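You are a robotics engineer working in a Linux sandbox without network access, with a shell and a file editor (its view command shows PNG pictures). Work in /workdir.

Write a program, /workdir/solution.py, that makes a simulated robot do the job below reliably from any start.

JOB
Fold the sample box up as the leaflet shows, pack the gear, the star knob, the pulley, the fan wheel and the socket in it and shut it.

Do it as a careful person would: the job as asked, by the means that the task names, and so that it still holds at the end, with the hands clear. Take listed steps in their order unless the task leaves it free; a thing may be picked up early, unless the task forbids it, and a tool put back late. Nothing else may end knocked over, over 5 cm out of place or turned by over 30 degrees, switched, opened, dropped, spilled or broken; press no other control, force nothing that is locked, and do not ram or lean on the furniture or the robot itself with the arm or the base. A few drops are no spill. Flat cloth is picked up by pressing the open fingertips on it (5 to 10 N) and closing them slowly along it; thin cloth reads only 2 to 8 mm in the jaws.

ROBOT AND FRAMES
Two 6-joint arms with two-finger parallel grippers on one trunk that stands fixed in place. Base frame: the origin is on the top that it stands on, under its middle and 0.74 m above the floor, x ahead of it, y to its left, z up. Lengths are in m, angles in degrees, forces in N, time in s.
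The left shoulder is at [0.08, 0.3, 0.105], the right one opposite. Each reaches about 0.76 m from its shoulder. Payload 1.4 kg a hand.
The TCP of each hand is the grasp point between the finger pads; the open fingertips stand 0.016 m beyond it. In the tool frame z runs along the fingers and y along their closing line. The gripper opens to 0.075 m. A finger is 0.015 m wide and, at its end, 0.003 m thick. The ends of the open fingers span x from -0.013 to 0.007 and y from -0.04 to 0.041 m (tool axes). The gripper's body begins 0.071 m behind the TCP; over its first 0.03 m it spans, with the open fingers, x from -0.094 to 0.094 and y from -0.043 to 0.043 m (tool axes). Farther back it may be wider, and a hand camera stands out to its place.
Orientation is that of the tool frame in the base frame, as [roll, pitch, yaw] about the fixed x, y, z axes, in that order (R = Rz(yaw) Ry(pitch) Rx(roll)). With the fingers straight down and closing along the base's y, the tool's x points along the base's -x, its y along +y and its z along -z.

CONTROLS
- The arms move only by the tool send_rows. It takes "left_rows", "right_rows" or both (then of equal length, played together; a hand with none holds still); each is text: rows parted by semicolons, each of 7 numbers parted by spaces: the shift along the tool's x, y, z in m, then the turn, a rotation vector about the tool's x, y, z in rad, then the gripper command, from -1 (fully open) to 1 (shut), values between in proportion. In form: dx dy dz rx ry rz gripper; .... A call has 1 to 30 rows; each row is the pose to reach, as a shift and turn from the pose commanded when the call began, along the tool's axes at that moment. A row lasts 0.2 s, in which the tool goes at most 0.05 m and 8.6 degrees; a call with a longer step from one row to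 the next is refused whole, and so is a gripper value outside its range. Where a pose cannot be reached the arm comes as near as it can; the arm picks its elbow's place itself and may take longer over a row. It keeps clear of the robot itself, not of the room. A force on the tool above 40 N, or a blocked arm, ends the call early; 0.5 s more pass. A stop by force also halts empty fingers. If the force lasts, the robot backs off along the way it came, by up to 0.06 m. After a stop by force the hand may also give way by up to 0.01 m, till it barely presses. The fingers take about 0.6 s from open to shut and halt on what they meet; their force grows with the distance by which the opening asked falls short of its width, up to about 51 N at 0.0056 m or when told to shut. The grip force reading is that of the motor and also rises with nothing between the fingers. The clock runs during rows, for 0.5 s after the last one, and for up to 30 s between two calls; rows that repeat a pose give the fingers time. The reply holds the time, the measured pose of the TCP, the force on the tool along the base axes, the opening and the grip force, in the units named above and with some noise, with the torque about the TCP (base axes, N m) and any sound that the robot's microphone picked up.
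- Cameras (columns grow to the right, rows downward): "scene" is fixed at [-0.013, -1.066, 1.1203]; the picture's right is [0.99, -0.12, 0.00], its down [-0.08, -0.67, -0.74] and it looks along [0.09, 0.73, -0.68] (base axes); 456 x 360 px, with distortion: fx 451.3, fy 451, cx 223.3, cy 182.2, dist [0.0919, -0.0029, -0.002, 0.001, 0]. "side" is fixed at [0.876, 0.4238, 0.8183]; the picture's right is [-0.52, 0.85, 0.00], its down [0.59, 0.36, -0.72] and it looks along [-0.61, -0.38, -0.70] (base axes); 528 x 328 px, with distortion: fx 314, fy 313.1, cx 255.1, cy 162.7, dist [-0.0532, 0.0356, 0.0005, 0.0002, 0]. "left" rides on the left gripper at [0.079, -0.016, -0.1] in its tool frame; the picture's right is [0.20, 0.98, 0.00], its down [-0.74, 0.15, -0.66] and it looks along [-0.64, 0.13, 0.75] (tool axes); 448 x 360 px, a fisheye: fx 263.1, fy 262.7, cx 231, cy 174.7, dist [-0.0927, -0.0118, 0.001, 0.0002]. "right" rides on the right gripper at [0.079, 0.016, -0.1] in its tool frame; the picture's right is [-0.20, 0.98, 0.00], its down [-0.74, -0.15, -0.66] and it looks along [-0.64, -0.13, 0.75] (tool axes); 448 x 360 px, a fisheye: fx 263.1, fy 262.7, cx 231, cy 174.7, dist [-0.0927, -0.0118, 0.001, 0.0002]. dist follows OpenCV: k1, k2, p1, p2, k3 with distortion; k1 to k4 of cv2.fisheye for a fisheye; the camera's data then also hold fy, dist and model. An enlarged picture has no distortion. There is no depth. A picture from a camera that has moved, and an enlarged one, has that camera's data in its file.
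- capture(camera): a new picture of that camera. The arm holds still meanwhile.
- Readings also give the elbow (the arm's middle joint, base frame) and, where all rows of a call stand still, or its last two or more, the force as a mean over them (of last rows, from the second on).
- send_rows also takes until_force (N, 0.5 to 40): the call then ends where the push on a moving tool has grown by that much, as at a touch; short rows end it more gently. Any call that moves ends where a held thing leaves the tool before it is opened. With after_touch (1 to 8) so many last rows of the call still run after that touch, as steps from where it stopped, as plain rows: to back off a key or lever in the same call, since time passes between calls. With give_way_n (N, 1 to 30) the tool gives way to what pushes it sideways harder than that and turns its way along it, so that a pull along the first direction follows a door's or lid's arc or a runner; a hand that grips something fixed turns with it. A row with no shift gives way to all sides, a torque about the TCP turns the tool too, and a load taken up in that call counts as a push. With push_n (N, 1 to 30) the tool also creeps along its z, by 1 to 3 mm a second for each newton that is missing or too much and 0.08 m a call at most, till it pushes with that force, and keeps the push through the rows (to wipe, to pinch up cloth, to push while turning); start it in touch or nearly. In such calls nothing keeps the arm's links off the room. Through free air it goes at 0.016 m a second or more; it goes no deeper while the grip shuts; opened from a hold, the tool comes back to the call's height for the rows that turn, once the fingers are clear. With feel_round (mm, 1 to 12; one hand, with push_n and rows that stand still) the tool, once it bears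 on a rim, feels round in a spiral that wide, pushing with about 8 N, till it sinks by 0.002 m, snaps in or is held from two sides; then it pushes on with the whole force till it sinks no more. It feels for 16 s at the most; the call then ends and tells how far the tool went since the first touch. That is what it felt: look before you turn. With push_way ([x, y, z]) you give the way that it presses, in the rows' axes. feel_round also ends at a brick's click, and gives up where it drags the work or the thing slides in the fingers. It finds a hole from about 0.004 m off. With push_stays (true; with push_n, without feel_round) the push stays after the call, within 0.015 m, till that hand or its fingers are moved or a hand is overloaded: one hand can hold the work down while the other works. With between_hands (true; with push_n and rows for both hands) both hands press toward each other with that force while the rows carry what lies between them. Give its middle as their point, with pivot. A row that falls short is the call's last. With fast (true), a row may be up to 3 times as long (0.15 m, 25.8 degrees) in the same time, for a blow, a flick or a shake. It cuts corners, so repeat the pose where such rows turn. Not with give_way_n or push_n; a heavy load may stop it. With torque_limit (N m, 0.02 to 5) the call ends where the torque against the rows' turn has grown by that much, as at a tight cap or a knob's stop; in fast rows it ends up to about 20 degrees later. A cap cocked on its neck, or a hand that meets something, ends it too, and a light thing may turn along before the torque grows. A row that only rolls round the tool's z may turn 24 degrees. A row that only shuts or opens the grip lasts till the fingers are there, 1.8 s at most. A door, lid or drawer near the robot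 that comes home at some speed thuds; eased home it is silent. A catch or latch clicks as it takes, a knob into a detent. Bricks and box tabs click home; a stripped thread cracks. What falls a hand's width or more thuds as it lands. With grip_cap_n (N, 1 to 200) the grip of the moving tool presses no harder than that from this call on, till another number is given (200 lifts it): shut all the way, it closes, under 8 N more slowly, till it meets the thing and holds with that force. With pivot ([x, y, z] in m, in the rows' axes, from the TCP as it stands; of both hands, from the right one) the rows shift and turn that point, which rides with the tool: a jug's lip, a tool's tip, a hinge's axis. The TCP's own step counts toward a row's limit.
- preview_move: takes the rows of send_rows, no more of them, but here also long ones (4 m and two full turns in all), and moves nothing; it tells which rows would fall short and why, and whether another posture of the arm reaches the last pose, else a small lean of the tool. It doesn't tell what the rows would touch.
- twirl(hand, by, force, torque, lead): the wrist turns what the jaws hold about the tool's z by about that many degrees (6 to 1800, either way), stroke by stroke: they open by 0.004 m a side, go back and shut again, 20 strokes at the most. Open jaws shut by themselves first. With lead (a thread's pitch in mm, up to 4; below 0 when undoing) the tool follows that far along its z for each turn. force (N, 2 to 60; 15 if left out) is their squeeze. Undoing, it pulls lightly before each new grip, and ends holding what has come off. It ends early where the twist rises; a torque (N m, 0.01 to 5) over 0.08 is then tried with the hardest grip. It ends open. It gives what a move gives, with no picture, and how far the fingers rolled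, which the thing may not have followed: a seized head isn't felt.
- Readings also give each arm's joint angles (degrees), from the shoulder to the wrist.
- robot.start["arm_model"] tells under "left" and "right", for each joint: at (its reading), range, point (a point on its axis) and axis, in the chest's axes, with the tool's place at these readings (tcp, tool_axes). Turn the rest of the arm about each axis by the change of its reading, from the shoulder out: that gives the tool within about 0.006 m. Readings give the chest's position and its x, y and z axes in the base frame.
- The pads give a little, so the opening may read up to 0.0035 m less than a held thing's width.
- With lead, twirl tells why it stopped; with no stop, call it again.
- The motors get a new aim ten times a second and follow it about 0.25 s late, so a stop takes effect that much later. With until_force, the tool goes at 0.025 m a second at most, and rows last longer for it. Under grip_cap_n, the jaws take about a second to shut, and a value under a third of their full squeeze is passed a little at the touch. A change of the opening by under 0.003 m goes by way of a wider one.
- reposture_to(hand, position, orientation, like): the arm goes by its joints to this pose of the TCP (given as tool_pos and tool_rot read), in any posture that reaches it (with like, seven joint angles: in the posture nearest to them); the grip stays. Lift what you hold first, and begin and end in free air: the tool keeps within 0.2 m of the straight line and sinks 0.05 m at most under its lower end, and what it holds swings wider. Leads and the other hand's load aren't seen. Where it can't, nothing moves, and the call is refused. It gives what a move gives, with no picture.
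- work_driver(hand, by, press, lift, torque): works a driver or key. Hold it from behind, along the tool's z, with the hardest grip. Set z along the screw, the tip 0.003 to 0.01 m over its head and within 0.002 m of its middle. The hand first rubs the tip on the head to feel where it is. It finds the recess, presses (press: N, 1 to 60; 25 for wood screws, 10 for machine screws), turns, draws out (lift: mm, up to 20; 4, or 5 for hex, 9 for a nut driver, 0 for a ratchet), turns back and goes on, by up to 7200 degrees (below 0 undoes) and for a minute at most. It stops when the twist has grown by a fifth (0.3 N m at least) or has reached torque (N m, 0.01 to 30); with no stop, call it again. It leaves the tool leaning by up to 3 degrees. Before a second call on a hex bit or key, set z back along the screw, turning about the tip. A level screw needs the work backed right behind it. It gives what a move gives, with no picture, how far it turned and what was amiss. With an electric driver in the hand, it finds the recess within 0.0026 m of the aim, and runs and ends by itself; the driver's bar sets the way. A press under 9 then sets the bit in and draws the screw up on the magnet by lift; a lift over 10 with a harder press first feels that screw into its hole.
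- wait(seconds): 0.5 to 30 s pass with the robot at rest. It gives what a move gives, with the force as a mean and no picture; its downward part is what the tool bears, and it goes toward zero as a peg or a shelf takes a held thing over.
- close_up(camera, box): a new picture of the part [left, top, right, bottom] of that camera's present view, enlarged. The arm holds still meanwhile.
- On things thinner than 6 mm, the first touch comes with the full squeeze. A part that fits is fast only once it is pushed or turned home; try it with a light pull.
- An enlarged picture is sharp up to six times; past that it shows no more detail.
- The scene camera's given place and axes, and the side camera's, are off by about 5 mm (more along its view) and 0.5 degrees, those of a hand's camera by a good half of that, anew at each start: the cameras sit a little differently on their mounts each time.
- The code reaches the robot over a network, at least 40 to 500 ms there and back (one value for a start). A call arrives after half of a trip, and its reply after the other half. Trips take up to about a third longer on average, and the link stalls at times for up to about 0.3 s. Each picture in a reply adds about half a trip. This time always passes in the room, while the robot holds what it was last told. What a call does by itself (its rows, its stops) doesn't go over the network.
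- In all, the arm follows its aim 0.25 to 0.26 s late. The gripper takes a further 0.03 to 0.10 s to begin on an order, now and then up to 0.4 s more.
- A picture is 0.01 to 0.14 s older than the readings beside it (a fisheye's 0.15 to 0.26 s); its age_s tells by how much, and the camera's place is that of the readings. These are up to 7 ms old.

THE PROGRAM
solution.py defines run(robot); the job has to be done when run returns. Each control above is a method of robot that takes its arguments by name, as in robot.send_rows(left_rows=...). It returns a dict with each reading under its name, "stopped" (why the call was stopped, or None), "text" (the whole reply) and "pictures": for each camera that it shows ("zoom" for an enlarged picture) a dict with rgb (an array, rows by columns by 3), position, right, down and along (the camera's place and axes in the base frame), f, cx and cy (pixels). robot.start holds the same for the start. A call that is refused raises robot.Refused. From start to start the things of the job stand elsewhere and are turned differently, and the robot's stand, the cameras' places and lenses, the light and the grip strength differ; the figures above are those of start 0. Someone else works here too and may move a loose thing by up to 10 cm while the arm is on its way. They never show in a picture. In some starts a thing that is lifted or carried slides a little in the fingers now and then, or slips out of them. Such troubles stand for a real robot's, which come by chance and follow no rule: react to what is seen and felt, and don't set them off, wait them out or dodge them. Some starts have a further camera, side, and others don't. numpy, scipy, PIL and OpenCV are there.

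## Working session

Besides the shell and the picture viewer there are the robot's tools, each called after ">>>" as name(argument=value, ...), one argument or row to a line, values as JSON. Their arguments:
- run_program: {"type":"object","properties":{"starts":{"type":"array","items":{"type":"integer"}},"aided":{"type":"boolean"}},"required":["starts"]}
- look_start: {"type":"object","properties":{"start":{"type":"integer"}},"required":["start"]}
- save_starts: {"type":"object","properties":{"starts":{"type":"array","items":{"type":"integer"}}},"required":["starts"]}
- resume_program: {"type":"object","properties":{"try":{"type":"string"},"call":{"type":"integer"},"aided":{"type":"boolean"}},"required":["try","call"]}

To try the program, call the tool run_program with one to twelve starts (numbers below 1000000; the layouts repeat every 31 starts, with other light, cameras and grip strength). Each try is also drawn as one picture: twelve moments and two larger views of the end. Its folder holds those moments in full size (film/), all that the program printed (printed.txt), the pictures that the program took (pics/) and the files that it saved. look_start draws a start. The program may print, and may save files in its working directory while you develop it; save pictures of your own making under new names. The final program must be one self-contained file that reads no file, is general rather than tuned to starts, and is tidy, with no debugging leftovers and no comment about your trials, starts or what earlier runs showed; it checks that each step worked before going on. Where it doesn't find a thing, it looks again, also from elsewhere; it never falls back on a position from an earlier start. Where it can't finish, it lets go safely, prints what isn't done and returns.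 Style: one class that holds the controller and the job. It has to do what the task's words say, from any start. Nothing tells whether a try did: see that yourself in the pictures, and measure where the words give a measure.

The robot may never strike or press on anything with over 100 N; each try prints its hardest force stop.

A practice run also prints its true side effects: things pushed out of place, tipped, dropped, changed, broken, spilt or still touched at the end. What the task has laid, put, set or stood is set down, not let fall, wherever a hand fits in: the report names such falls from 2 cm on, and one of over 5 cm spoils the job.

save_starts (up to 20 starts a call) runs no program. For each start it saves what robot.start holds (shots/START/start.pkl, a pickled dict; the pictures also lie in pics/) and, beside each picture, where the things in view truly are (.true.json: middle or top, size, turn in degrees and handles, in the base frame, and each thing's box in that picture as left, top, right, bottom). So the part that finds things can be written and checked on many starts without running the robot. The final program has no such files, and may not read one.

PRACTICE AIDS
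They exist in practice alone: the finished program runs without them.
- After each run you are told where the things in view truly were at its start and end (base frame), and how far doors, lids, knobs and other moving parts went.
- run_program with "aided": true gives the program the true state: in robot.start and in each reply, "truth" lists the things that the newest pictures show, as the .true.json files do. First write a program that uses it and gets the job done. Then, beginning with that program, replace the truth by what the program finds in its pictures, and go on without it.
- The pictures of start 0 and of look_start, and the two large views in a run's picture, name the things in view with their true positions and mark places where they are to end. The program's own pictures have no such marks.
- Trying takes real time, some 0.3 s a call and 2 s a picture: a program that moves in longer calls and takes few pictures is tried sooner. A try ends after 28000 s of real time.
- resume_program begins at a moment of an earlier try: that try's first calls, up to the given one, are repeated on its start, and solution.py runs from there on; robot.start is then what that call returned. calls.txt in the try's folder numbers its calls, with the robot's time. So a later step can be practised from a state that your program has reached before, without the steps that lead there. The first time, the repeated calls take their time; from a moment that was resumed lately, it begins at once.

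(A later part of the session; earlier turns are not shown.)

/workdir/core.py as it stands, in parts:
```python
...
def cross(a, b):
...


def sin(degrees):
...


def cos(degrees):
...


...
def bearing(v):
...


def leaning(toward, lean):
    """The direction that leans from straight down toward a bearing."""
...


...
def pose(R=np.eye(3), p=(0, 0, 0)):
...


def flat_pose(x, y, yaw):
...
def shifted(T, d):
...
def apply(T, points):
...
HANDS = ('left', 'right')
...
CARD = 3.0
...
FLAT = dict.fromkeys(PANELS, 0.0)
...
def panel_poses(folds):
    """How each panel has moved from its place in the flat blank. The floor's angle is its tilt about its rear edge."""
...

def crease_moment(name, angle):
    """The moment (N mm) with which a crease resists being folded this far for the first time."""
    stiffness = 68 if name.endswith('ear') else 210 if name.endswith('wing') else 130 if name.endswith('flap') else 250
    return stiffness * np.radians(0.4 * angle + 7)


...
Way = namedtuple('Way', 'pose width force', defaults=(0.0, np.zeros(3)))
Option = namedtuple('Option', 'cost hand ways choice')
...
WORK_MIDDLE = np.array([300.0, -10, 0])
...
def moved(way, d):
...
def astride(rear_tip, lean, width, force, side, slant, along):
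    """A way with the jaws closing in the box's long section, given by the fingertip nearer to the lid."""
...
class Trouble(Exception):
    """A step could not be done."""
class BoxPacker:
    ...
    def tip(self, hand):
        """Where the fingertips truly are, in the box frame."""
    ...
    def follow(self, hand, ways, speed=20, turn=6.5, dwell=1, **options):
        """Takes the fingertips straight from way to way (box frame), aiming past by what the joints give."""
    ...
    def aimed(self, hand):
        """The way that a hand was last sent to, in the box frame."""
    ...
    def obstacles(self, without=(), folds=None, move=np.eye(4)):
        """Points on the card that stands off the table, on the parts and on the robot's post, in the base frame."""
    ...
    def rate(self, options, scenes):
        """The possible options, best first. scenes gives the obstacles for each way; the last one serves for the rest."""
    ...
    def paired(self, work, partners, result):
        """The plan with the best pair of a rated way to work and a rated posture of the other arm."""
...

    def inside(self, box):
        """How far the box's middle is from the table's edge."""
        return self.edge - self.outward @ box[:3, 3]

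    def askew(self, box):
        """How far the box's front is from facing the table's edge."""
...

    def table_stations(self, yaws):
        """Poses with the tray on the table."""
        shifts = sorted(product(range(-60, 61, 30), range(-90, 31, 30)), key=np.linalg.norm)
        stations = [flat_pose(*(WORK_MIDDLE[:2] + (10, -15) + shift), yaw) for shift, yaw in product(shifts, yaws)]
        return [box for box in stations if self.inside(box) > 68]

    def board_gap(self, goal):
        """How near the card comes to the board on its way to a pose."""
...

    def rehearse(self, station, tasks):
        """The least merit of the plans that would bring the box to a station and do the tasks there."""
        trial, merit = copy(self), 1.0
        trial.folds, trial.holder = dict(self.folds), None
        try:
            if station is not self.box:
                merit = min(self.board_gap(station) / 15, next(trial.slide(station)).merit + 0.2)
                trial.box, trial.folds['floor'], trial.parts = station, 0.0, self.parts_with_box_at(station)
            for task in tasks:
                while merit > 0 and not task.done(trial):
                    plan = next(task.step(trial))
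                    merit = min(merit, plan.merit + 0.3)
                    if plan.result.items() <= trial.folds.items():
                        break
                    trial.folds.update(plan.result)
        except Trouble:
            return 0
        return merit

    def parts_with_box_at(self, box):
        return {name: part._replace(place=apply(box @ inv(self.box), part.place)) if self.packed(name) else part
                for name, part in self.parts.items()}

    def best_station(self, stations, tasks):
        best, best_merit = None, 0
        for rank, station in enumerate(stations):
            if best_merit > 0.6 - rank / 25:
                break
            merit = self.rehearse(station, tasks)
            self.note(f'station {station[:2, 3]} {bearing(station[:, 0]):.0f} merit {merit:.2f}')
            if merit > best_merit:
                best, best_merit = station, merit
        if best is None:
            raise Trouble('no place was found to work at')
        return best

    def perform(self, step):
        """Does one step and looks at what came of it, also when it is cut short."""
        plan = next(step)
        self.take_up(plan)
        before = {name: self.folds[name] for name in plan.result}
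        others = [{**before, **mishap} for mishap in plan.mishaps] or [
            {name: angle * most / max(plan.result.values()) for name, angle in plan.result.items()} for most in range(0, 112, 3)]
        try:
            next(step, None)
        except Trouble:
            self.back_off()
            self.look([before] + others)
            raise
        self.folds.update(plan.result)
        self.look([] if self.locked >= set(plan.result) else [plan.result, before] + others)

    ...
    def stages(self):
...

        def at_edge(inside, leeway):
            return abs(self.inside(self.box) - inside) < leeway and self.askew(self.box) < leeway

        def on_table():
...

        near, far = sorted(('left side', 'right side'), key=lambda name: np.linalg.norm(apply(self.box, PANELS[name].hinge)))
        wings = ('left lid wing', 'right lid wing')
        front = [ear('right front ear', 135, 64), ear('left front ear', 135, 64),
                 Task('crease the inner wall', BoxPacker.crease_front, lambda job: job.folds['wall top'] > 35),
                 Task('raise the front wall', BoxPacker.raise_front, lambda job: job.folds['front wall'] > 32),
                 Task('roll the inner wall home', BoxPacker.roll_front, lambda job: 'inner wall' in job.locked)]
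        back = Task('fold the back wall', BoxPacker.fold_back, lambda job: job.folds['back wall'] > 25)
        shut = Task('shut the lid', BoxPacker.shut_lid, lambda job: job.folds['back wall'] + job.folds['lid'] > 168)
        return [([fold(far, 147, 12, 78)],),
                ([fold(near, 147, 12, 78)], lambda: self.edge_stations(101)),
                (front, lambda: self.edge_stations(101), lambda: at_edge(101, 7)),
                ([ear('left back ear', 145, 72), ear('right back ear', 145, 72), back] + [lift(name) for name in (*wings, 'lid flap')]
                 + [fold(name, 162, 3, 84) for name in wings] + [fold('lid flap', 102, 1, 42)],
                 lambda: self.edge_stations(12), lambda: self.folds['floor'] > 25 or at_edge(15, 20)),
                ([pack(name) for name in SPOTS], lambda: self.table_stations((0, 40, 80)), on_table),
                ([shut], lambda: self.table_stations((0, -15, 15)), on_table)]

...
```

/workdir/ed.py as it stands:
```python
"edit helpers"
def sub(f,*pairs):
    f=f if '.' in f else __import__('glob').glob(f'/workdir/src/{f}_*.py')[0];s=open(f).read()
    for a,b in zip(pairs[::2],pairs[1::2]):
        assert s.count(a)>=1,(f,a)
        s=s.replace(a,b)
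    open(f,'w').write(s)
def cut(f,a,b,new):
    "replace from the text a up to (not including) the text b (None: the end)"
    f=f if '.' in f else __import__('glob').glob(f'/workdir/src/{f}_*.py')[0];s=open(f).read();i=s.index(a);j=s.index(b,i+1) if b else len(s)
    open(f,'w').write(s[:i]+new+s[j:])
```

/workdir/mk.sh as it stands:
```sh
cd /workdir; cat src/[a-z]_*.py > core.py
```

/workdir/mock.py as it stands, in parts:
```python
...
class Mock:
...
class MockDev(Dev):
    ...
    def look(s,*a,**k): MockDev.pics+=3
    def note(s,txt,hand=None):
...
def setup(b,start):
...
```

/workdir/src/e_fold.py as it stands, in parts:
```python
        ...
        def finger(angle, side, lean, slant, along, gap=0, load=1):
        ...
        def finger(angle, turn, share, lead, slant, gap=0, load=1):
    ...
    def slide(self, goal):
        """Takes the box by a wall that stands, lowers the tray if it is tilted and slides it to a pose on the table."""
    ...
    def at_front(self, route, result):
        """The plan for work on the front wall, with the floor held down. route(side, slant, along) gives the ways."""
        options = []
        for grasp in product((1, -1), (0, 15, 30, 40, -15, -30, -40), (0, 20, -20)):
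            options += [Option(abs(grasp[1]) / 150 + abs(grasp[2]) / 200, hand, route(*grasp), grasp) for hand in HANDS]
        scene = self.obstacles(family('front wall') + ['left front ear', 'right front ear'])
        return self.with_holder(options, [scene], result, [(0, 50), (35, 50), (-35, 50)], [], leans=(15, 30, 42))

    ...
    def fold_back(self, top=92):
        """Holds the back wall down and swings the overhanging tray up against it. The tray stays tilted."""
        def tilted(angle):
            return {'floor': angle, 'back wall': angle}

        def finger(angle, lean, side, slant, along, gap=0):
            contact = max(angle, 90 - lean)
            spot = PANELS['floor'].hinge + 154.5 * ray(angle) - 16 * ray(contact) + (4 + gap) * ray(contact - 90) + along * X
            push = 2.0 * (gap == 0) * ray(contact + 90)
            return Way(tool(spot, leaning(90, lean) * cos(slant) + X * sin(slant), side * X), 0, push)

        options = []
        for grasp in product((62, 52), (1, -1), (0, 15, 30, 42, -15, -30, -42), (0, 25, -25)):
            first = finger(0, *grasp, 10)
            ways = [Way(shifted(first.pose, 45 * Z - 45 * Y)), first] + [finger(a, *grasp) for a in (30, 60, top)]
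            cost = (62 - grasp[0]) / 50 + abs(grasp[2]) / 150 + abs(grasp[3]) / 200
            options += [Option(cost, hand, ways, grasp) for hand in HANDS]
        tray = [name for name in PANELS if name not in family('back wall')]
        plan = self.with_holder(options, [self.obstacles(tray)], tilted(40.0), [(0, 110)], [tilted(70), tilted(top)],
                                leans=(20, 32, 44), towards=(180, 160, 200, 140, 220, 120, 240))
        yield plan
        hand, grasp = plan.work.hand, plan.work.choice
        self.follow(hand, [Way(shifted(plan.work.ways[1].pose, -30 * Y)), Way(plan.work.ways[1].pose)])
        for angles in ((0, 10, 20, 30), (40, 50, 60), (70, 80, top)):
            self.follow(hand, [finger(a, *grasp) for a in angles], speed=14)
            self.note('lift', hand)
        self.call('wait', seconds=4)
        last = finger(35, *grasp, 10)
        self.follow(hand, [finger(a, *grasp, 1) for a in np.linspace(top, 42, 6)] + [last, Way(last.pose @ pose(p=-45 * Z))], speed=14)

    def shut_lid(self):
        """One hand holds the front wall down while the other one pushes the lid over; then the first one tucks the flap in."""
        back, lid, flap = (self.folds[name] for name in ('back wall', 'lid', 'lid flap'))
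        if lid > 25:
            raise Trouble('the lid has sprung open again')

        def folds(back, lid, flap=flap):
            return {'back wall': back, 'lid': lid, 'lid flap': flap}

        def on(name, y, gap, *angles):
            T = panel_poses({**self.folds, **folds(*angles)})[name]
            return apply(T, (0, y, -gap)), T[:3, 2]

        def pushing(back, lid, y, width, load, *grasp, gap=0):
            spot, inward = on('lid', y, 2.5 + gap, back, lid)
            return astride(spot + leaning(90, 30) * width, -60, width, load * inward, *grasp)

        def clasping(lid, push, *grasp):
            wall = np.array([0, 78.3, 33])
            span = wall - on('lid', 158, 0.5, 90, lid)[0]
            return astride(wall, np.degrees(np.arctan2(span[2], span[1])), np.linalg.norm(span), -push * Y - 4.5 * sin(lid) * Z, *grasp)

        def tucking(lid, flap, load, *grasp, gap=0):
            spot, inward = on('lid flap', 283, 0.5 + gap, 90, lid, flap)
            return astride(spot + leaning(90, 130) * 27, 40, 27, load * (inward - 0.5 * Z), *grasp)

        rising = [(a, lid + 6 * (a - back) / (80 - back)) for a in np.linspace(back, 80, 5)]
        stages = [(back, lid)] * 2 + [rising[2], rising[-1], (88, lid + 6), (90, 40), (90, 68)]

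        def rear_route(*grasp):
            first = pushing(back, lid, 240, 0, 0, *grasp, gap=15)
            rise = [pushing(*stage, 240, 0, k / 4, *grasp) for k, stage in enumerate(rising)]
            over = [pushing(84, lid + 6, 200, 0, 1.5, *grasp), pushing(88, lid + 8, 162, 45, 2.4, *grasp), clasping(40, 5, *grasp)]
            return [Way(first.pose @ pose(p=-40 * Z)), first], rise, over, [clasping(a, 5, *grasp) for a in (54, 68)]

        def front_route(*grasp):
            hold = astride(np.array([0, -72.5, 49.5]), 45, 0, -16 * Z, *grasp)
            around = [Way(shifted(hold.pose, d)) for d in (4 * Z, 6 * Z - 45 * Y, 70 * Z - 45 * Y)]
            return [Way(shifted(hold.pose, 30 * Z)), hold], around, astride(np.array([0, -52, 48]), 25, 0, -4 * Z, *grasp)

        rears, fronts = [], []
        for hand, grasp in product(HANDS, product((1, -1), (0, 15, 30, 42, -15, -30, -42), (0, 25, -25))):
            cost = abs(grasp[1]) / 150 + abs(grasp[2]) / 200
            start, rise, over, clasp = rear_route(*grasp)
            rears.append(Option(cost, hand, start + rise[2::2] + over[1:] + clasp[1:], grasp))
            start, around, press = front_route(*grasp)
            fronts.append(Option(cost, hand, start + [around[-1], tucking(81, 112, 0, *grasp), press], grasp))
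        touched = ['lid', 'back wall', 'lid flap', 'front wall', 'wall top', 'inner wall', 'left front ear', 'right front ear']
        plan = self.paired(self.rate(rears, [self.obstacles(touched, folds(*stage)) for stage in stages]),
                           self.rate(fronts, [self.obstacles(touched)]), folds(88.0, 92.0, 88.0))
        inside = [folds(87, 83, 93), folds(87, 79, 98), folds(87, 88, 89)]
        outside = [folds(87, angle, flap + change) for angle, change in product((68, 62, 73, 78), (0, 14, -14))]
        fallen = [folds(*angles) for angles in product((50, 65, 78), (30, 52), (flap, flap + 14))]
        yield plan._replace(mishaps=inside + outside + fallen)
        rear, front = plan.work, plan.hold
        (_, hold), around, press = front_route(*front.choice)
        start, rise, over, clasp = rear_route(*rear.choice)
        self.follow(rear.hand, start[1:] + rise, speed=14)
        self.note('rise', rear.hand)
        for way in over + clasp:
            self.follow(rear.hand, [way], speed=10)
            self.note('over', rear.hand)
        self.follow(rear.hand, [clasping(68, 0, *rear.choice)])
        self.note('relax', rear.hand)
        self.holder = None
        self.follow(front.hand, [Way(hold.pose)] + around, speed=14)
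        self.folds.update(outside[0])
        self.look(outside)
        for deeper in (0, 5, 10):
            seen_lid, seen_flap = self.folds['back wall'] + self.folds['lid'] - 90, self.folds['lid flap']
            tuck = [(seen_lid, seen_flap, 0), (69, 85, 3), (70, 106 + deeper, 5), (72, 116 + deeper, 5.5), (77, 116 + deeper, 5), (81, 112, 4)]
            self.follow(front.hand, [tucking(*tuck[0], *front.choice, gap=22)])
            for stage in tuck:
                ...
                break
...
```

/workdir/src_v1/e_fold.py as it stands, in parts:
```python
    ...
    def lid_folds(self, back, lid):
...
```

```bash
cd /workdir && python3 - <<'E'
from ed import *
cut('e',"    def shut_lid(self):",None,'''    def shut_lid(self):
        """One hand holds the front wall down while the other one pushes the lid over; then the first one tucks the flap in."""
        back, lid, flap = (self.folds[name] for name in ('back wall', 'lid', 'lid flap'))

        def on(name, y, gap, *angles):
            T = panel_poses({**self.folds, **lid_folds(*angles)})[name]
            return apply(T, (0, y, -gap)), T[:3, 2]

        def pushing(back, lid, y, width, load, *grasp, gap=0):
            spot, inward = on('lid' if y > 120 else 'back wall', y, 2.5 + gap, back, lid, flap)
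            return astride(spot + leaning(90, 30) * width, -60, width, load * inward, *grasp)

        def clasping(lid, push, *grasp):
            wall = np.array([0, 78.3, 33])
            span = wall - on('lid', 158, 0.5, 90, lid, flap)[0]
            return astride(wall, np.degrees(np.arctan2(span[2], span[1])), np.linalg.norm(span), -push * Y - 4.5 * sin(lid) * Z, *grasp)

        def tucking(slope, flap, load, *grasp, gap=0):
            spot, inward = on('lid flap', 288.5, 0.5 + gap, 88, slope - 88, flap)
            return astride(spot + leaning(90, 130) * 30, 40, 30, load * (inward - 0.3 * Z), *grasp)

        fresh = lid < 25
        rising = [(back + t * ((80 if fresh else 90) - back), lid + 6 * t * fresh) for t in np.linspace(0, 1, 5)]
        clasps = [max(angle, min(lid, 68)) for angle in (40, 54, 68)]
        stages = [rising[0], rising[0], rising[2], rising[4], (88, lid), (90, clasps[0]), (90, 68)]

        def rear_route(*grasp):
            y, load = (240, 1) if fresh else (114, 5)
            first = pushing(back, lid, y, 0, 0, *grasp, gap=15)
            rise = [pushing(*stage, y, 0, load * k / 4, *grasp) for k, stage in enumerate(rising)]
            over = [pushing(84, lid + 6, 200, 0, 1.5, *grasp), pushing(88, lid + 8, 162, 45, 2.4, *grasp)] if fresh else rise[-1:]
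            return [Way(first.pose @ pose(p=-40 * Z)), first], rise, over + [clasping(angle, 5, *grasp) for angle in clasps]

        def front_route(*grasp):
            hold = astride(np.array([0, -72.5, 49.5]), 45, 0, -16 * Z, *grasp)
            around = [Way(shifted(hold.pose, d)) for d in (4 * Z, 6 * Z - 45 * Y, 70 * Z - 45 * Y)]
            return [Way(shifted(hold.pose, 30 * Z)), hold], around, astride(np.array([0, -52, 48]), 25, 0, -4 * Z, *grasp)

        rears, fronts = [], []
        for hand, grasp in product(HANDS, product((1, -1), (0, 15, 30, 42, -15, -30, -42), (0, 25, -25))):
            cost = abs(grasp[1]) / 150 + abs(grasp[2]) / 200
            start, rise, over = rear_route(*grasp)
            rears.append(Option(cost, hand, start + rise[2::2] + over[-4:-2] + over[-1:], grasp))
            start, around, press = front_route(*grasp)
            fronts.append(Option(cost, hand, start + [around[-1], tucking(166, 105, 0, *grasp), press], grasp))
        touched = ['lid', 'back wall', 'lid flap', 'front wall', 'wall top', 'inner wall', 'left front ear', 'right front ear']
        plan = self.paired(self.rate(rears, [self.obstacles(touched, lid_folds(*stage, flap)) for stage in stages]),
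                           self.rate(fronts, [self.obstacles(touched)]), lid_folds(88.0, 92.0, 88.0))
        yield plan._replace(mishaps=AJAR + [lid_folds(*angles, flap) for angles in product(range(45, 86, 8), range(0, 76, 8))])
        rear, front = plan.work, plan.hold
        (_, hold), around, press = front_route(*front.choice)
        start, rise, over = rear_route(*rear.choice)
        self.follow(rear.hand, start[1:] + rise, speed=14)
        self.note('rise', rear.hand)
        for way in over + [clasping(68, 0, *rear.choice)]:
            self.follow(rear.hand, [way], speed=10)
        self.note('relax', rear.hand)
        self.holder = None
        self.follow(front.hand, [Way(hold.pose)] + around, speed=14)
        self.folds.update(lid_folds(89.0, max(lid, 65.0), flap))
        self.look([lid_folds(89.0, max(lid, 65.0), flap)] + AJAR)
        for attempt in range(3):
            slope, bend = self.folds['back wall'] + self.folds['lid'], self.folds['lid flap']
            if slope > 167 and bend > 75:
                break
            if attempt == 2 or attempt and slope > 160 and bend < 72:
                raise Trouble('the flap has not gone in')
            first = tucking(slope, bend, 0, *front.choice)
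            first = moved(first, on('lid', 121.6, 0, self.folds['back wall'], 0, 0)[0] - on('lid', 121.6, 0, 88, 0, 0)[0])
            self.follow(front.hand, [moved(tucking(slope, bend, 0, *front.choice, gap=22), 0), first], speed=12)
            self.note('touch', front.hand)
            for stage in ((slope + 1, max(bend, 78), 2), ((slope + 158) / 2, 98, 3.6), (158, 110, 4.2), (161, 112, 4.2), (165, 110, 4), (169, 106, 3.5)):
                yielded = (self.tip(rear.hand) - self.aimed(rear.hand).pose)[1, 3]
                self.follow(front.hand, [moved(tucking(*stage, *front.choice), np.clip(yielded, 0, 14) * Y)], speed=8)
                self.note(f'tuck {yielded:.1f}', front.hand)
            self.follow(front.hand, [Way(self.aimed(front.hand).pose @ pose(p=-30 * Z), 30), around[-1]])
            self.note('free', front.hand)
            self.folds.update(lid_folds(86.0, 83.0, 91.0))
            self.look([lid_folds(86.0, 83.0, 91.0)] + AJAR)
        self.follow(front.hand, [Way(shifted(press.pose, 45 * Z))])
        self.follow(front.hand, [press], speed=5, dwell=3, until_force=14)
        self.note('press', front.hand)
        self.follow(rear.hand, [Way(self.aimed(rear.hand).pose @ pose(p=-60 * Z), 48)])
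        self.follow(front.hand, [Way(shifted(press.pose, 50 * Z))], speed=8)
''')
sub('e',"""            first = tucking(slope, bend, 0, *front.choice)
            first = moved(first, on('lid', 121.6, 0, self.folds['back wall'], 0, 0)[0] - on('lid', 121.6, 0, 88, 0, 0)[0])
            self.follow(front.hand, [moved(tucking(slope, bend, 0, *front.choice, gap=22), 0), first], speed=12)
""","""            leant = 45 * (cos(self.folds['back wall']) - cos(88)) * Y
            self.follow(front.hand, [moved(tucking(slope, bend, 0, *front.choice, gap=gap), leant) for gap in (22, 0)], speed=12)
""")
sub('a',"""def crease_moment(name, angle):""",'''def lid_folds(back, lid, flap):
    return {'back wall': back, 'lid': lid, 'lid flap': flap}


def clears_front(folds):
    """Whether the lid flap ends above the front wall or inside it."""
    _, y, z = apply(panel_poses({**FLAT, **folds})['lid flap'], (0, 300.5, CARD / 2))
    return z > 46 or y > -69


AJAR = [folds for lid, flap in product(range(56, 96, 3), range(15, 112, 8)) if clears_front(folds := lid_folds(87, lid, flap))]


def crease_moment(name, angle):''')
sub('g',"lambda job: job.folds['back wall'] + job.folds['lid'] > 168)","lambda job: job.folds['back wall'] + job.folds['lid'] > 172 and job.folds['lid flap'] > 75)")
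E
sh mk.sh; cat mock.py; python3 mock.py 3 | tail -8
```

```text
from devbot import *
from scipy.spatial.transform import Rotation as Ro
class Refused(Exception): pass
class Mock:
    Refused=Refused
    def __init__(s,start):
        s.start=pickle.load(open(f'/workdir/shots/{start}/start.pkl','rb'));s.r={k:v for k,v in s.start.items() if k.startswith(('left','right','time'))};s.r.update(stopped=None,text='',heard='click, click',left_grasp_force=10,right_grasp_force=10);s.calls=0
    def send_rows(s,**a):
        s.calls+=1
        for h in HANDS:
            if h+'_rows' not in a: continue
            T0=pose(Ro.from_euler('xyz',s.r[h+'_tool_rot'],degrees=True).as_matrix(),s.r[h+'_tool_pos']);P=np.eye(4);rows=[np.array(r.split(),float) for r in a[h+'_rows'].split(';')];assert len(rows)<=30
            for r in rows:
                T=nudge(r[:6]);d,w=apart(P,T);P=T
                if d>.05 or w>8.6: raise Refused(f'step {d} {w}')
            T=T0@T;s.r[h+'_tool_pos']=list(T[:3,3]);s.r[h+'_tool_rot']=list(Ro.from_matrix(T[:3,:3]).as_euler('xyz',degrees=True))
            cap=s.__dict__[h]=a.get('grip_cap_n',s.__dict__.get(h,200))
            s.r[h+'_width']=(1-r[6])*.0375 if r[6]<1 else {11:.068,13:.068,25:.002,CARRY_GRIP:.038}.get(cap,0)
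        s.r['time']+=.2*len(rows)+.8;return dict(s.r)
    def wait(s,seconds): s.r['time']+=seconds;return dict(s.r)
class MockDev(Dev):
    pics=0;quiet=False
    def look(s,*a,**k): MockDev.pics+=3
    def note(s,txt,hand=None):
        if txt.startswith('station'): print('   ',txt)
    def snap(s): pass
    def save(s): print('end t %.0f calls %d pics %d cpu %.0f'%(s.robot.r['time'],s.robot.calls,MockDev.pics,time.process_time()-s.c0))
    def shoot(s,*a): MockDev.pics+=1
    def spot_part(s,*a): return True
def truth0(start):
    tr={}
    for c in('scene','side','left','right'):
        f=f'/workdir/shots/{start}/pics/000_{c}.true.json'
        if os.path.exists(f): tr.update({t['name']:t for t in json.load(open(f))['things']})
    return tr
def setup(b,start):
    tr=truth0(start);b.box=true_box(tr,b.folds)[0]
    b.outward,b.edge={23:(heading(0),379.),30:(heading(0),475.)}.get(start,(heading(-45),325.))
    b.parts={k:Part(np.r_[np.array(t['centre'][:2])*1e3,8],t['yaw']) for k,t in tr.items() if k in SPOTS}
    t=tr.get('sample board') or dict(centre=np.mean([tr[k]['centre'] for k in SPOTS if k!='socket']+[tr['socket']['centre']]*2,0),yaw=tr['gear']['yaw']);b.board=np.float32(apply(flat_pose(*np.array(t['centre'][:2])*1e3,t['yaw']),[(85,125,0),(-85,125,0),(-85,-125,0),(85,-125,0)])[:,:2])
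if __name__=='__main__':
    for st in map(int,sys.argv[1:]):
        m=Mock(st);b=MockDev(m);setup(b,st);print('START',st,b.box[:2,3],'%.0f'%bearing(b.box[:,0]));MockDev.pics=0;b.go()
== MARK 262 pack the socket t=699 cpu=16
    station [310 -25] 0 merit 1.00
  plan bw l lf m0.90: l (-1, 15, 0) | r (-1, 0, 0) [0.0 -72]
  holder r z 27.8 lean 39 F [-0.6 0.6 0.2]
== MARK 286 shut the lid t=751 cpu=16
DONE
end t 756 calls 278 pics 220 cpu 16
DONE after shut the lid
```

```bash
cd /workdir && python3 mont.py v/a.png 2 1.4 shots/23/pics/000_scene.png shots/23/pics/000_side.png shots/30/pics/000_scene.png shots/30/pics/000_side.png; timeout 500 python3 mock.py 23 2>&1 | head -60 | cut -c1-140
```

```text
START 23 [194 99] 73
  plan rs m0.87: l (-1, 25, 28) 
  plan rs rfe rbe m0.62: l (-1, 12, -18, 0) | r (180, 15, -95) [-40 0.0]
  holder r z -15.6 lean 9 F [0.2 -0.2 -0.8]
== MARK 24 fold the right side t=65 cpu=0
    station [194 99] 73 merit 1.00
  plan ls m0.88: l (1, -25, 28) 
  plan ls lfe lbe m0.73: r (-1, 24, 18, 0) | l (0, 0, 50) [40 0.0]
  holder l z -3.8 lean 2 F [-0.4 -0.3 -0.1]
== MARK 48 fold the left side t=133 cpu=1
    station [278 -10.0] 90 merit 0.00
    station [278 -40] 90 merit 0.00
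    station [278 20] 90 merit 0.00
    station [278 -70] 90 merit 0.00
    station [278 50] 90 merit 0.00
    station [278 -100] 90 merit 0.00
    station [278 80] 90 merit 0.00
    station [278 -130] 90 merit 0.00
    station [278 110] 90 merit 0.00
    station [278 -160] 90 merit 0.00
    station [278 140] 90 merit 0.00
    station [278 -190] 90 merit 0.00
    station [278 170] 90 merit 0.00
fold the right front ear: no place was found to work at
    station [278 -10.0] 90 merit 0.00
    station [278 -40] 90 merit 0.00
    station [278 20] 90 merit 0.00
    station [278 -70] 90 merit 0.00
    station [278 50] 90 merit 0.00
    station [278 -100] 90 merit 0.00
    station [278 80] 90 merit 0.00
    station [278 -130] 90 merit 0.00
    station [278 110] 90 merit 0.00
    station [278 -160] 90 merit 0.00
    station [278 140] 90 merit 0.00
    station [278 -190] 90 merit 0.00
    station [278 170] 90 merit 0.00
fold the right front ear: no place was found to work at
    station [278 -10.0] 90 merit 0.00
    station [278 -40] 90 merit 0.00
    station [278 20] 90 merit 0.00
    station [278 -70] 90 merit 0.00
    station [278 50] 90 merit 0.00
    station [278 -100] 90 merit 0.00
    station [278 80] 90 merit 0.00
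    station [278 -130] 90 merit 0.00
    station [278 110] 90 merit 0.00
    station [278 -160] 90 merit 0.00
    station [278 140] 90 merit 0.00
    station [278 -190] 90 merit 0.00
    station [278 170] 90 merit 0.00
fold the right front ear: no place was found to work at
    station [278 -10.0] 90 merit 0.00
    station [278 -40] 90 merit 0.00
    station [278 20] 90 merit 0.00
    station [278 -70] 90 merit 0.00
    station [278 50] 90 merit 0.00
    station [278 -100] 90 merit 0.00
    station [278 80] 90 merit 0.00
    station [278 -130] 90 merit 0.00
```

View /workdir/v/a.png

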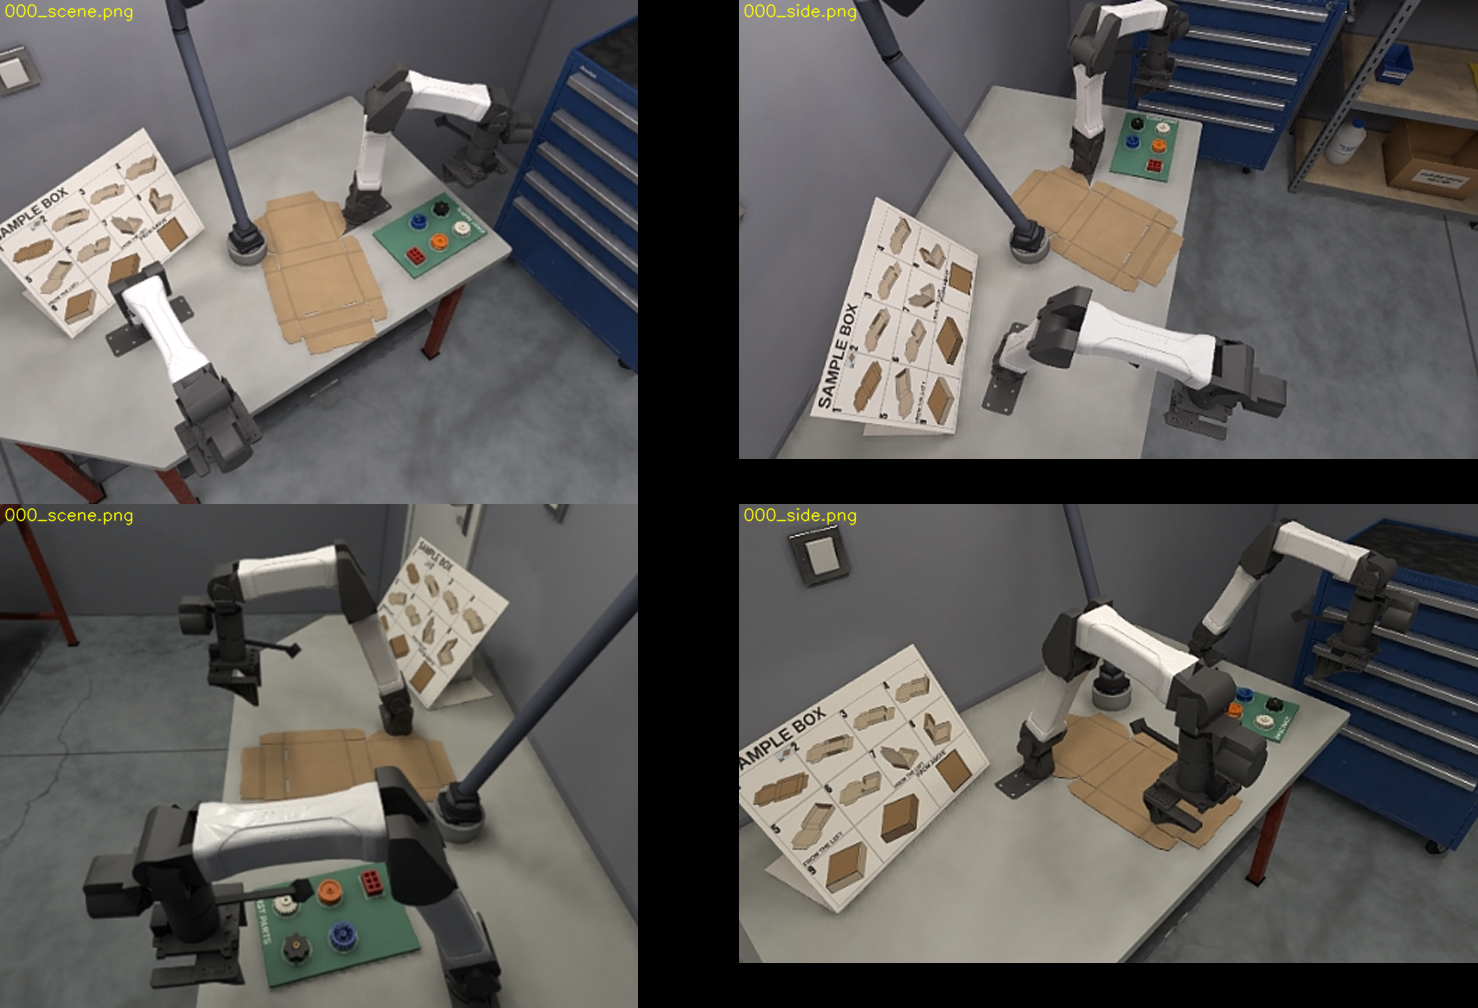

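```bash
cd /workdir && cat > t48.py <<'E'
from mock import *
st=int(sys.argv[1]);stage=int(sys.argv[2]);b=MockDev(Mock(st));setup(b,st)
b.folds.update({'left side':84,'right side':84})
if stage==3: b.folds.update(dict.fromkeys(TRAY,90.));b.locked=set(TRAY)
tasks=b.stages()[stage][0];inside=101 if stage==2 else 12
for skew in eval(sys.argv[3]):
  for y in eval(sys.argv[4]):
    S=flat_pose(b.edge-inside,y,90+skew);t=copy(b);t.folds=dict(b.folds);t.box=S;o=[]
    for task in tasks:
        try: p=next(task.step(t));o.append('%s%.1f'%(p.work.hand[0],p.merit));t.folds.update(p.result)
        except Trouble:
            o.append(' -- ');t.folds.update({'fold the right front ear':{'right front ear':80},'fold the left front ear':{'left front ear':80},'crease the inner wall':{'wall top':55},'raise the front wall':{'front wall':48},'fold the back wall':{'floor':40,'back wall':40}}.get(task.what,{task.what[9:]:23 if task.what[0]=='l' else 85}))
    b.box=S;print(st,'skew',skew,'y',y,'gap %4.0f'%b.board_gap(S),*o,flush=True)
E
(python3 t48.py 23 2 "(0,-15,-28,-40)" "(-120,-60,0,60,120,180)" > v/o1.txt &) ; python3 t48.py 30 2 "(0,-15,-28,28)" "(-180,-120,-60,0,60,120)"; sleep 5; cat v/o1.txt
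```

```text
30 skew 0 y -180 gap  140  --  r0.6  --   --   -- 
30 skew 0 y -120 gap   81 l0.5 r0.8  --   --   -- 
30 skew 0 y -60 gap   27 l0.8 r0.9  --   --   -- 
30 skew 0 y 0 gap  -27 l0.8 r0.8  --   --   -- 
30 skew 0 y 60 gap  -70 l0.9 r0.8  --   --   -- 
30 skew 0 y 120 gap  -83 l0.8 r0.5  --   --   -- 
30 skew -15 y -180 gap   90  --  r1.0  --   --   -- 
30 skew -15 y -120 gap   31  --  r1.0  --   --   -- 
30 skew -15 y -60 gap  -22 l0.5 r1.0  --   --   -- 
30 skew -15 y 0 gap  -65 l0.8 r1.0  --   --   -- 
30 skew -15 y 60 gap  -83 l0.8 r0.9  --   --   -- 
30 skew -15 y 120 gap  -82 l0.7 r0.8  --   --   -- 
30 skew -28 y -180 gap   58  --  r1.0  --   --   -- 
30 skew -28 y -120 gap   -1  --  r1.0  --   --   -- 
30 skew -28 y -60 gap  -59  --  r1.0  --   --   -- 
30 skew -28 y 0 gap  -83 l0.2 r1.0  --   --  r-0.1
30 skew -28 y 60 gap  -85 l0.8 r1.0  --   --  r0.6
30 skew -28 y 120 gap  -85 l0.3 r0.4  --   --   -- 
30 skew 28 y -180 gap  177 l0.1 r0.1  --   --   -- 
30 skew 28 y -120 gap  118 l0.8 r0.3  --   --   -- 
30 skew 28 y -60 gap   62 l1.0 r0.8  --   --  l0.6
30 skew 28 y 0 gap   17 l1.0 r0.2  --   --  l-0.1
30 skew 28 y 60 gap  -27 l1.0  --   --   --   -- 
30 skew 28 y 120 gap  -69 l1.0  --   --   --   -- 
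23 skew 0 y -120 gap  296 l1.0 r1.0  --   --   -- 
23 skew 0 y -60 gap  236 l1.0 r1.0  --   --   -- 
23 skew 0 y 0 gap  176 l1.0 r1.0  --   --   -- 
23 skew 0 y 60 gap  116 l1.0 r1.0  --   --   -- 
23 skew 0 y 120 gap   57 l1.0 r1.0  --   --   -- 
23 skew 0 y 180 gap    8 l0.8 r0.7  --   --   -- 
23 skew -15 y -120 gap  238 l0.8 r1.0  --   --   -- 
23 skew -15 y -60 gap  178 l1.0 r1.0  --   --   -- 
23 skew -15 y 0 gap  118 l1.0 r1.0  --   --  r0.2
23 skew -15 y 60 gap   62 l1.0 r1.0  --   --  r0.7
23 skew -15 y 120 gap   13 l0.9 r1.0  --   --  r0.6
23 skew -15 y 180 gap  -26 l0.8 r0.9  --   --   -- 
23 skew -28 y -120 gap  198 l0.3 r1.0  --   --  r0.2
23 skew -28 y -60 gap  138 l0.8 r1.0  --   --  r0.7
23 skew -28 y 0 gap   78 l0.8 r1.0  --   --  r0.8
23 skew -28 y 60 gap   18 l0.8 r1.0  --  r-0.2 r0.8
23 skew -28 y 120 gap  -18 l0.5 r1.0  --  r0.2 r0.8
23 skew -28 y 180 gap  -52 l-0.1 r0.7  --   --  r0.6
23 skew -40 y -120 gap  171 l-0.2 r1.0  --   --  r0.7
23 skew -40 y -60 gap  111 l0.5 r1.0 r-0.1 r0.4 r0.8
```

```bash
cd /workdir && sed -i 's/S=flat_pose(b.edge-inside,y,90+skew)/S=flat_pose(b.edge-inside*cos(skew)+8*abs(sin(skew)),y,90+skew)/; s/inside=101 if stage==2 else 12/inside=int(sys.argv[5])/' t48.py
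(python3 t48.py 23 2 "(-35,-45,-55,45)" "(-120,-60,0,60)" 101 > v/o1.txt; python3 t48.py 23 3 "(0,-25,-45,45)" "(-120,-60,0,60)" 12 >> v/o1.txt ) & python3 t48.py 30 2 "(35,45,55,-45,-55)" "(-180,-120,-60,0)" 101;python3 t48.py 30 3 "(0,25,45,-45)" "(-180,-120,-60,0)" 30; wait; cat v/o1.txt
```

```text
30 skew 35 y -180 gap  166  --   --   --   --   -- 
30 skew 35 y -120 gap  107 l1.0 r0.0  --   --  l0.6
30 skew 35 y -60 gap   55 l1.0  --   --   --  l0.7
30 skew 35 y 0 gap   19 l1.0  --   --   --  l0.7
30 skew 45 y -180 gap  151  --   --   --   --   -- 
30 skew 45 y -120 gap   92 l0.6  --   --   --  l0.6
30 skew 45 y -60 gap   45 l1.0  --   --   --  l0.8
30 skew 45 y 0 gap   16 l1.0  --   --   --  l0.7
30 skew 55 y -180 gap  141  --   --   --  l0.5  -- 
30 skew 55 y -120 gap   82 l0.8  --  l-0.1 l0.5 l0.6
30 skew 55 y -60 gap   40 l1.0  --  l0.4 l0.5 l0.8
30 skew 55 y 0 gap    8 l1.0  --  l0.4 l0.5 l0.8
30 skew -45 y -180 gap   29  --  r1.0  --   --   -- 
30 skew -45 y -120 gap  -30  --  r1.0  --   --  r0.7
30 skew -45 y -60 gap  -85  --  r1.0  --   --  r0.7
30 skew -45 y 0 gap  -83  --  r1.0  --   --  r0.7
30 skew -55 y -180 gap   15  --  r1.0  --   --  r0.7
30 skew -55 y -120 gap  -44  --  r1.0  --   --  r0.7
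30 skew -55 y -60 gap  -82  --  r1.0  --  r-0.2 r0.8
30 skew -55 y 0 gap  -81  --  r1.0 r0.4 r0.5 r0.8
30 skew 0 y -180 gap  154 r0.5 l0.7  --  r0.4 r1.0 r0.5 r0.4 l0.9 l0.7
30 skew 0 y -120 gap   95 r0.5 l0.7  --  r0.8 r1.0 r1.0 r0.5 l0.8 l0.7
30 skew 0 y -60 gap   36 r0.7 l0.5  --  r1.0 r1.0 r1.0 r0.9 l1.0 l0.7
30 skew 0 y 0 gap  -23 r0.7 l0.6  --  l0.8 r0.5 l1.0 r1.0 l-0.0 r0.7
30 skew 25 y -180 gap  215 r0.2  --   --  r1.0 r0.8 r0.8 r1.0 l0.9  -- 
30 skew 25 y -120 gap  156 r0.3 l0.5  --  r1.0 r1.0 r0.8 r0.9 l0.9  -- 
30 skew 25 y -60 gap   97 r0.3 l1.0  --  r1.0 r1.0 r1.0 r1.0 l0.9 r0.8
30 skew 25 y 0 gap   47 r0.5 l0.7  --  r1.0 r1.0 r0.8 r1.0 l0.9 r1.0
30 skew 45 y -180 gap  205  --   --   --  r1.0 r0.9 r1.0 r0.4 l-0.0  -- 
30 skew 45 y -120 gap  146 r-0.4 l0.0  --  r1.0 r1.0 r1.0 r0.8 l0.9 r0.7
30 skew 45 y -60 gap   87 r0.0 l0.9  --  r1.0 r1.0 r1.0 r0.8 l0.9 r0.9
30 skew 45 y 0 gap   38 r0.0 l1.0  --  r1.0 r1.0 r0.7 r0.9 l0.9 r1.0
30 skew -45 y -180 gap   38 r0.9  --   --  r0.6 l0.5 r1.0 r1.0 l0.8 l1.0
30 skew -45 y -120 gap  -21 r1.0 l-0.1  --  l0.9 l0.9 r0.4 r0.9 l0.8 l1.0
30 skew -45 y -60 gap  -79 r1.0 l0.0  --  l1.0 l1.0 l0.2 r0.9 l0.8 l0.3
30 skew -45 y 0 gap  -84 r0.8 l-0.1  --  l1.0  --   --  r0.9 l0.8 l-0.2
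23 skew -35 y -120 gap  181 l-0.2 r1.0  --   --  r0.7
23 skew -35 y -60 gap  121 l0.8 r1.0  --   --  r0.7
23 skew -35 y 0 gap   61 l0.8 r1.0  --  r0.0 r0.8
23 skew -35 y 60 gap    1 l0.8 r1.0 r0.3 r0.5 r0.8
23 skew -45 y -120 gap  163  --  r1.0  --   --  r0.7
23 skew -45 y -60 gap  103  --  r1.0 r0.1 r0.5 r0.8
23 skew -45 y 0 gap   43 l0.5 r1.0 r0.4 r0.5 r0.8
23 skew -45 y 60 gap  -17 l-0.2 r1.0 r0.4 r0.5 r0.8
23 skew -55 y -120 gap  139  --  r1.0 r0.1 r0.5 r0.8
23 skew -55 y -60 gap   79  --  r1.0 r0.4 r0.5 r0.8
23 skew -55 y 0 gap   19  --  r1.0 r0.4 r0.7 r0.9
23 skew -55 y 60 gap  -41  --  r1.0 r0.9 r0.9 r0.9
23 skew 45 y -120 gap  248 l1.0  --  l0.4 l0.5 l0.8
23 skew 45 y -60 gap  188 l1.0 r-0.2 l0.4 l0.5 l0.8
23 skew 45 y 0 gap  128 l1.0 r0.5 l0.4 l0.5 l0.8
23 skew 45 y 60 gap   68 l1.0  --  l0.1 l0.5 l0.8
23 skew 0 y -120 gap  298 r0.5 l0.7  --   --  r0.8 l0.3  --  l0.7  -- 
23 skew 0 y -60 gap  238 r0.6 l0.6  --  r1.0 r0.9 l0.4 r0.1 l0.9  -- 
23 skew 0 y 0 gap  178 r0.7 l0.7  --  l0.9 r0.9  --  r0.9 l0.8  -- 
23 skew 0 y 60 gap  118 r0.6 l0.6  --  l0.9 l1.0 r0.4 r0.9 l0.1  -- 
23 skew -25 y -120 gap  208 r0.7 l0.7  --  r0.9 r1.0 r1.0 r0.8 l1.0  -- 
23 skew -25 y -60 gap  148 r0.7 l0.5  --  l0.8 l1.0 r0.8 r0.8 l1.0 l-0.3
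23 skew -25 y 0 gap   88 r0.9 l0.5 r-0.3 l0.8 l0.8 l0.9 r0.1 l0.9  -- 
23 skew -25 y 60 gap   28 r0.8 l0.5 r-0.3 l1.0 l0.2 l0.2 r0.4 l0.2  -- 
23 skew -45 y -120 gap  164 r0.9 l0.3  --  l1.0 l1.0 r0.9 r0.7 l1.0 l0.9
23 skew -45 y -60 gap  104 r0.9 l0.3  --  l1.0 l1.0 l0.8 r0.8 l0.7 l0.9
23 skew -45 y 0 gap   44 r1.0 l0.3  --  l1.0 l1.0 l1.0 r0.9 l0.7 l-0.2
23 skew -45 y 60 gap  -16 r0.9 l0.3  --  l0.8 l0.9 l0.4 r0.8 l0.8  -- 
23 skew 45 y -120 gap  305 r0.0 l0.8  --  r1.0  --   --  r0.9 l0.8  -- 
23 skew 45 y -60 gap  245 r0.3 l0.9  --  r0.9 r0.8 r0.4 r1.0 l0.6  -- 
23 skew 45 y 0 gap  185 r0.3 l1.0  --  r1.0 r1.0 r1.0 r1.0 l0.6 r-0.2
23 skew 45 y 60 gap  125 r0.3 l0.8  --  r1.0 r1.0 r0.8 r1.0 l0.2 r0.9
```

```bash
cd /workdir && python3 - <<'E'
from ed import *
cut('g',"    def inside(self, box):","    def table_stations(",'''    def inside(self, box, x=0, y=0):
        """How far a point of the box is from the table's edge; below 0 it overhangs."""
        return self.edge - self.outward @ apply(box, (x, y, 0))

    def overhanging(self, y, places):
        """Those places along the box's front at which a finger has room under the card, from y outward."""
        return [x for x in places if max(self.inside(self.box, x + side, y) for side in (-8, 8)) < 9]

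    def edge_stations(self, depth):
        """Poses in which the box overhangs from a depth before its middle on: first square to the table's edge, then askew."""
        along, stations = cross(Z, self.outward), []
        for skew, x in ((0, 0), (-55, 0), (55, 0), (-45, 0), (45, 0), (-60, 45), (60, 45), (-75, 45), (75, 45)):
            middle = self.outward * (self.edge - depth * cos(skew) - (x - 8) * abs(sin(skew))) + along * (along @ WORK_MIDDLE)
            stations += [flat_pose(*(middle + along * shift)[:2], bearing(along) + skew) for shift in sorted(range(-150, 151, 30), key=abs)]
        return stations

''')
cut('g',"    def rehearse(","    def parts_with_box_at",'''    def rehearse(self, station, tasks):
        """How many of the tasks could be done at a station, and the least merit of the plans for that."""
        trial, merits, count = copy(self), [1.0], 0
        trial.folds, trial.holder = dict(self.folds), None
        try:
            if station is not self.box:
                merits.append(self.board_gap(station) / 15)
                if min(merits) > 0:
                    merits.append(next(trial.slide(station)).merit + 0.2)
                trial.box, trial.folds['floor'], trial.parts = station, 0.0, self.parts_with_box_at(station)
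            for task in tasks:
                while min(merits) > 0 and not task.done(trial):
                    plan = next(task.step(trial))
                    merits.append(plan.merit + 0.3)
                    if plan.result.items() <= trial.folds.items():
                        break
                    trial.folds.update(plan.result)
                count += min(merits) > 0
        except Trouble:
            pass
        return count, min(merit for merit in merits if merit > 0)

''')
cut('g',"    def best_station(","    def perform(",'''    def best_station(self, stations, tasks):
        best, best_score = None, (0, np.inf)
        for rank, station in enumerate(stations):
            if best_score > (len(tasks), max(0.4, 0.6 - rank / 25)):
                break
            score = self.rehearse(station, tasks)
            self.note(f'station {station[:2, 3]} {bearing(station[:, 0]):.0f} does {score[0]} merit {score[1]:.2f}')
            if score > best_score:
                best, best_score = station, score
        if best is None:
            raise Trouble('no place was found to work at')
        return best

''')
sub('g',"""        def at_edge(inside, leeway):
            return abs(self.inside(self.box) - inside) < leeway and self.askew(self.box) < leeway
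""","""        def at_edge(depth, leeway):
            ends = [self.inside(self.box, x, -depth) for x in (-45, 45)]
            return min(ends) < leeway and max(ends) > -leeway and self.outward @ self.box[:3, 1] < 0
""","self.table_stations((0, 40, 80))","self.table_stations((0, 40, 80, 180, 140))","self.table_stations((0, -15, 15))","self.table_stations((0, -15, 15, 180))")
sub('e',"product((1, -1), (0, 15, 30, 40, -15, -30, -40), (0, 20, -20)):\n            options += [Option(abs(grasp[1]) / 150 + abs(grasp[2]) / 200, hand, route",
"product((1, -1), (0, 15, 30, 40, -15, -30, -40), self.overhanging(-101, (0, 20, -20, 45, -45))):\n            options += [Option(abs(grasp[1]) / 150 + abs(grasp[2]) / 200, hand, route",
"(0, 15, 30, 42, -15, -30, -42), (0, 25, -25)):\n            first = finger(0","(0, 15, 30, 42, -15, -30, -42), self.overhanging(-38, (0, 25, -25, 60, -60))):\n            first = finger(0")
E
sh mk.sh
(python3 t48.py 23 3 "(-55,-65,-75,60,75)" "(-120,-60,0)" 90 > v/o1.txt ) & python3 t48.py 30 3 "(55,65,75)" "(-120,-60,0)" 90; wait; cat v/o1.txt
```

```text
30 skew 55 y -120 gap  139  --  l0.4  --  r1.0 r0.8 r1.0 r0.8 l0.6 r0.3
30 skew 55 y -60 gap   80  --  l0.8  --  r1.0 r1.0 r1.0 r0.8 l0.7 r0.8
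30 skew 55 y 0 gap   21 r-0.4 l0.8  --  r1.0 r1.0 r1.0 r0.8 l0.9 r0.9
30 skew 65 y -120 gap  144  --   --   --  r1.0 r1.0 r1.0 r0.6  --   -- 
30 skew 65 y -60 gap   86  --  l0.8 l0.0 r1.0 r1.0 r1.0 r0.8 l0.6 r0.9
30 skew 65 y 0 gap   27  --  l0.8 l0.1 r1.0 r1.0 r1.0 r0.8 l0.8 r1.0
30 skew 75 y -120 gap  153  --   --  l0.0 r0.9 r0.7 r1.0  --   --   -- 
30 skew 75 y -60 gap   95  --  l0.4 l0.5 r1.0 r0.7 r1.0 r0.3  --  r0.1
30 skew 75 y 0 gap   36  --  l0.8 l0.5 r0.7 r0.7 r0.9 r0.8 l0.8 r1.0
23 skew -55 y -120 gap  139 r0.9 l0.3  --  l1.0 l1.0 l0.7 l-0.2 l1.0 l1.0
23 skew -55 y -60 gap   79 r0.8 l0.3 r-0.0 l1.0 l1.0 l1.0 r-0.0 l0.7 l0.5
23 skew -55 y 0 gap   19 r0.8 l0.3 r0.4 l0.8 l1.0 l0.7 r0.8 l0.8  -- 
23 skew -65 y -120 gap  123 r0.9 l-0.1 r0.6 l1.0 l1.0 l0.7 r0.9 l0.8 l0.9
23 skew -65 y -60 gap   63 r0.8 l0.0 r0.6 l1.0 l1.0 l1.0 r0.9 l0.8 l0.8
23 skew -65 y 0 gap    3 r0.8 l0.0 r0.6 l0.8 l1.0 l0.9 r0.8 l0.7 l0.3
23 skew -75 y -120 gap  115 r0.8  --  r0.5 l1.0 l1.0 l0.7 r1.0 l0.8 l1.0
23 skew -75 y -60 gap   55 r0.8  --  r0.7 l1.0 l1.0 l1.0 r0.8 l0.7 l1.0
23 skew -75 y 0 gap    8 r0.9  --  r0.9 l1.0 l1.0 l1.0 r0.8 l0.8 l1.0
23 skew 60 y -120 gap  310  --  l0.8 l0.4 r1.0  --   --  r0.8  --  r0.5
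23 skew 60 y -60 gap  250 r0.0 l0.8 l0.3 r1.0  --   --  r0.8 l0.5 r-0.3
23 skew 60 y 0 gap  190 r0.2 l0.8 l0.6 r1.0 r0.8 r0.8 r0.9 l0.7 r-0.0
23 skew 75 y -120 gap  323  --  l0.1 l0.9 r1.0 r1.0 r1.0 r0.0  --  r0.1
23 skew 75 y -60 gap  263  --  l0.8 l0.9 r1.0 r1.0 r1.0 r0.8 l0.0 r1.0
23 skew 75 y 0 gap  203  --  l0.9 l0.9 r1.0 r1.0 r1.0 r0.8 l0.8 r1.0
```

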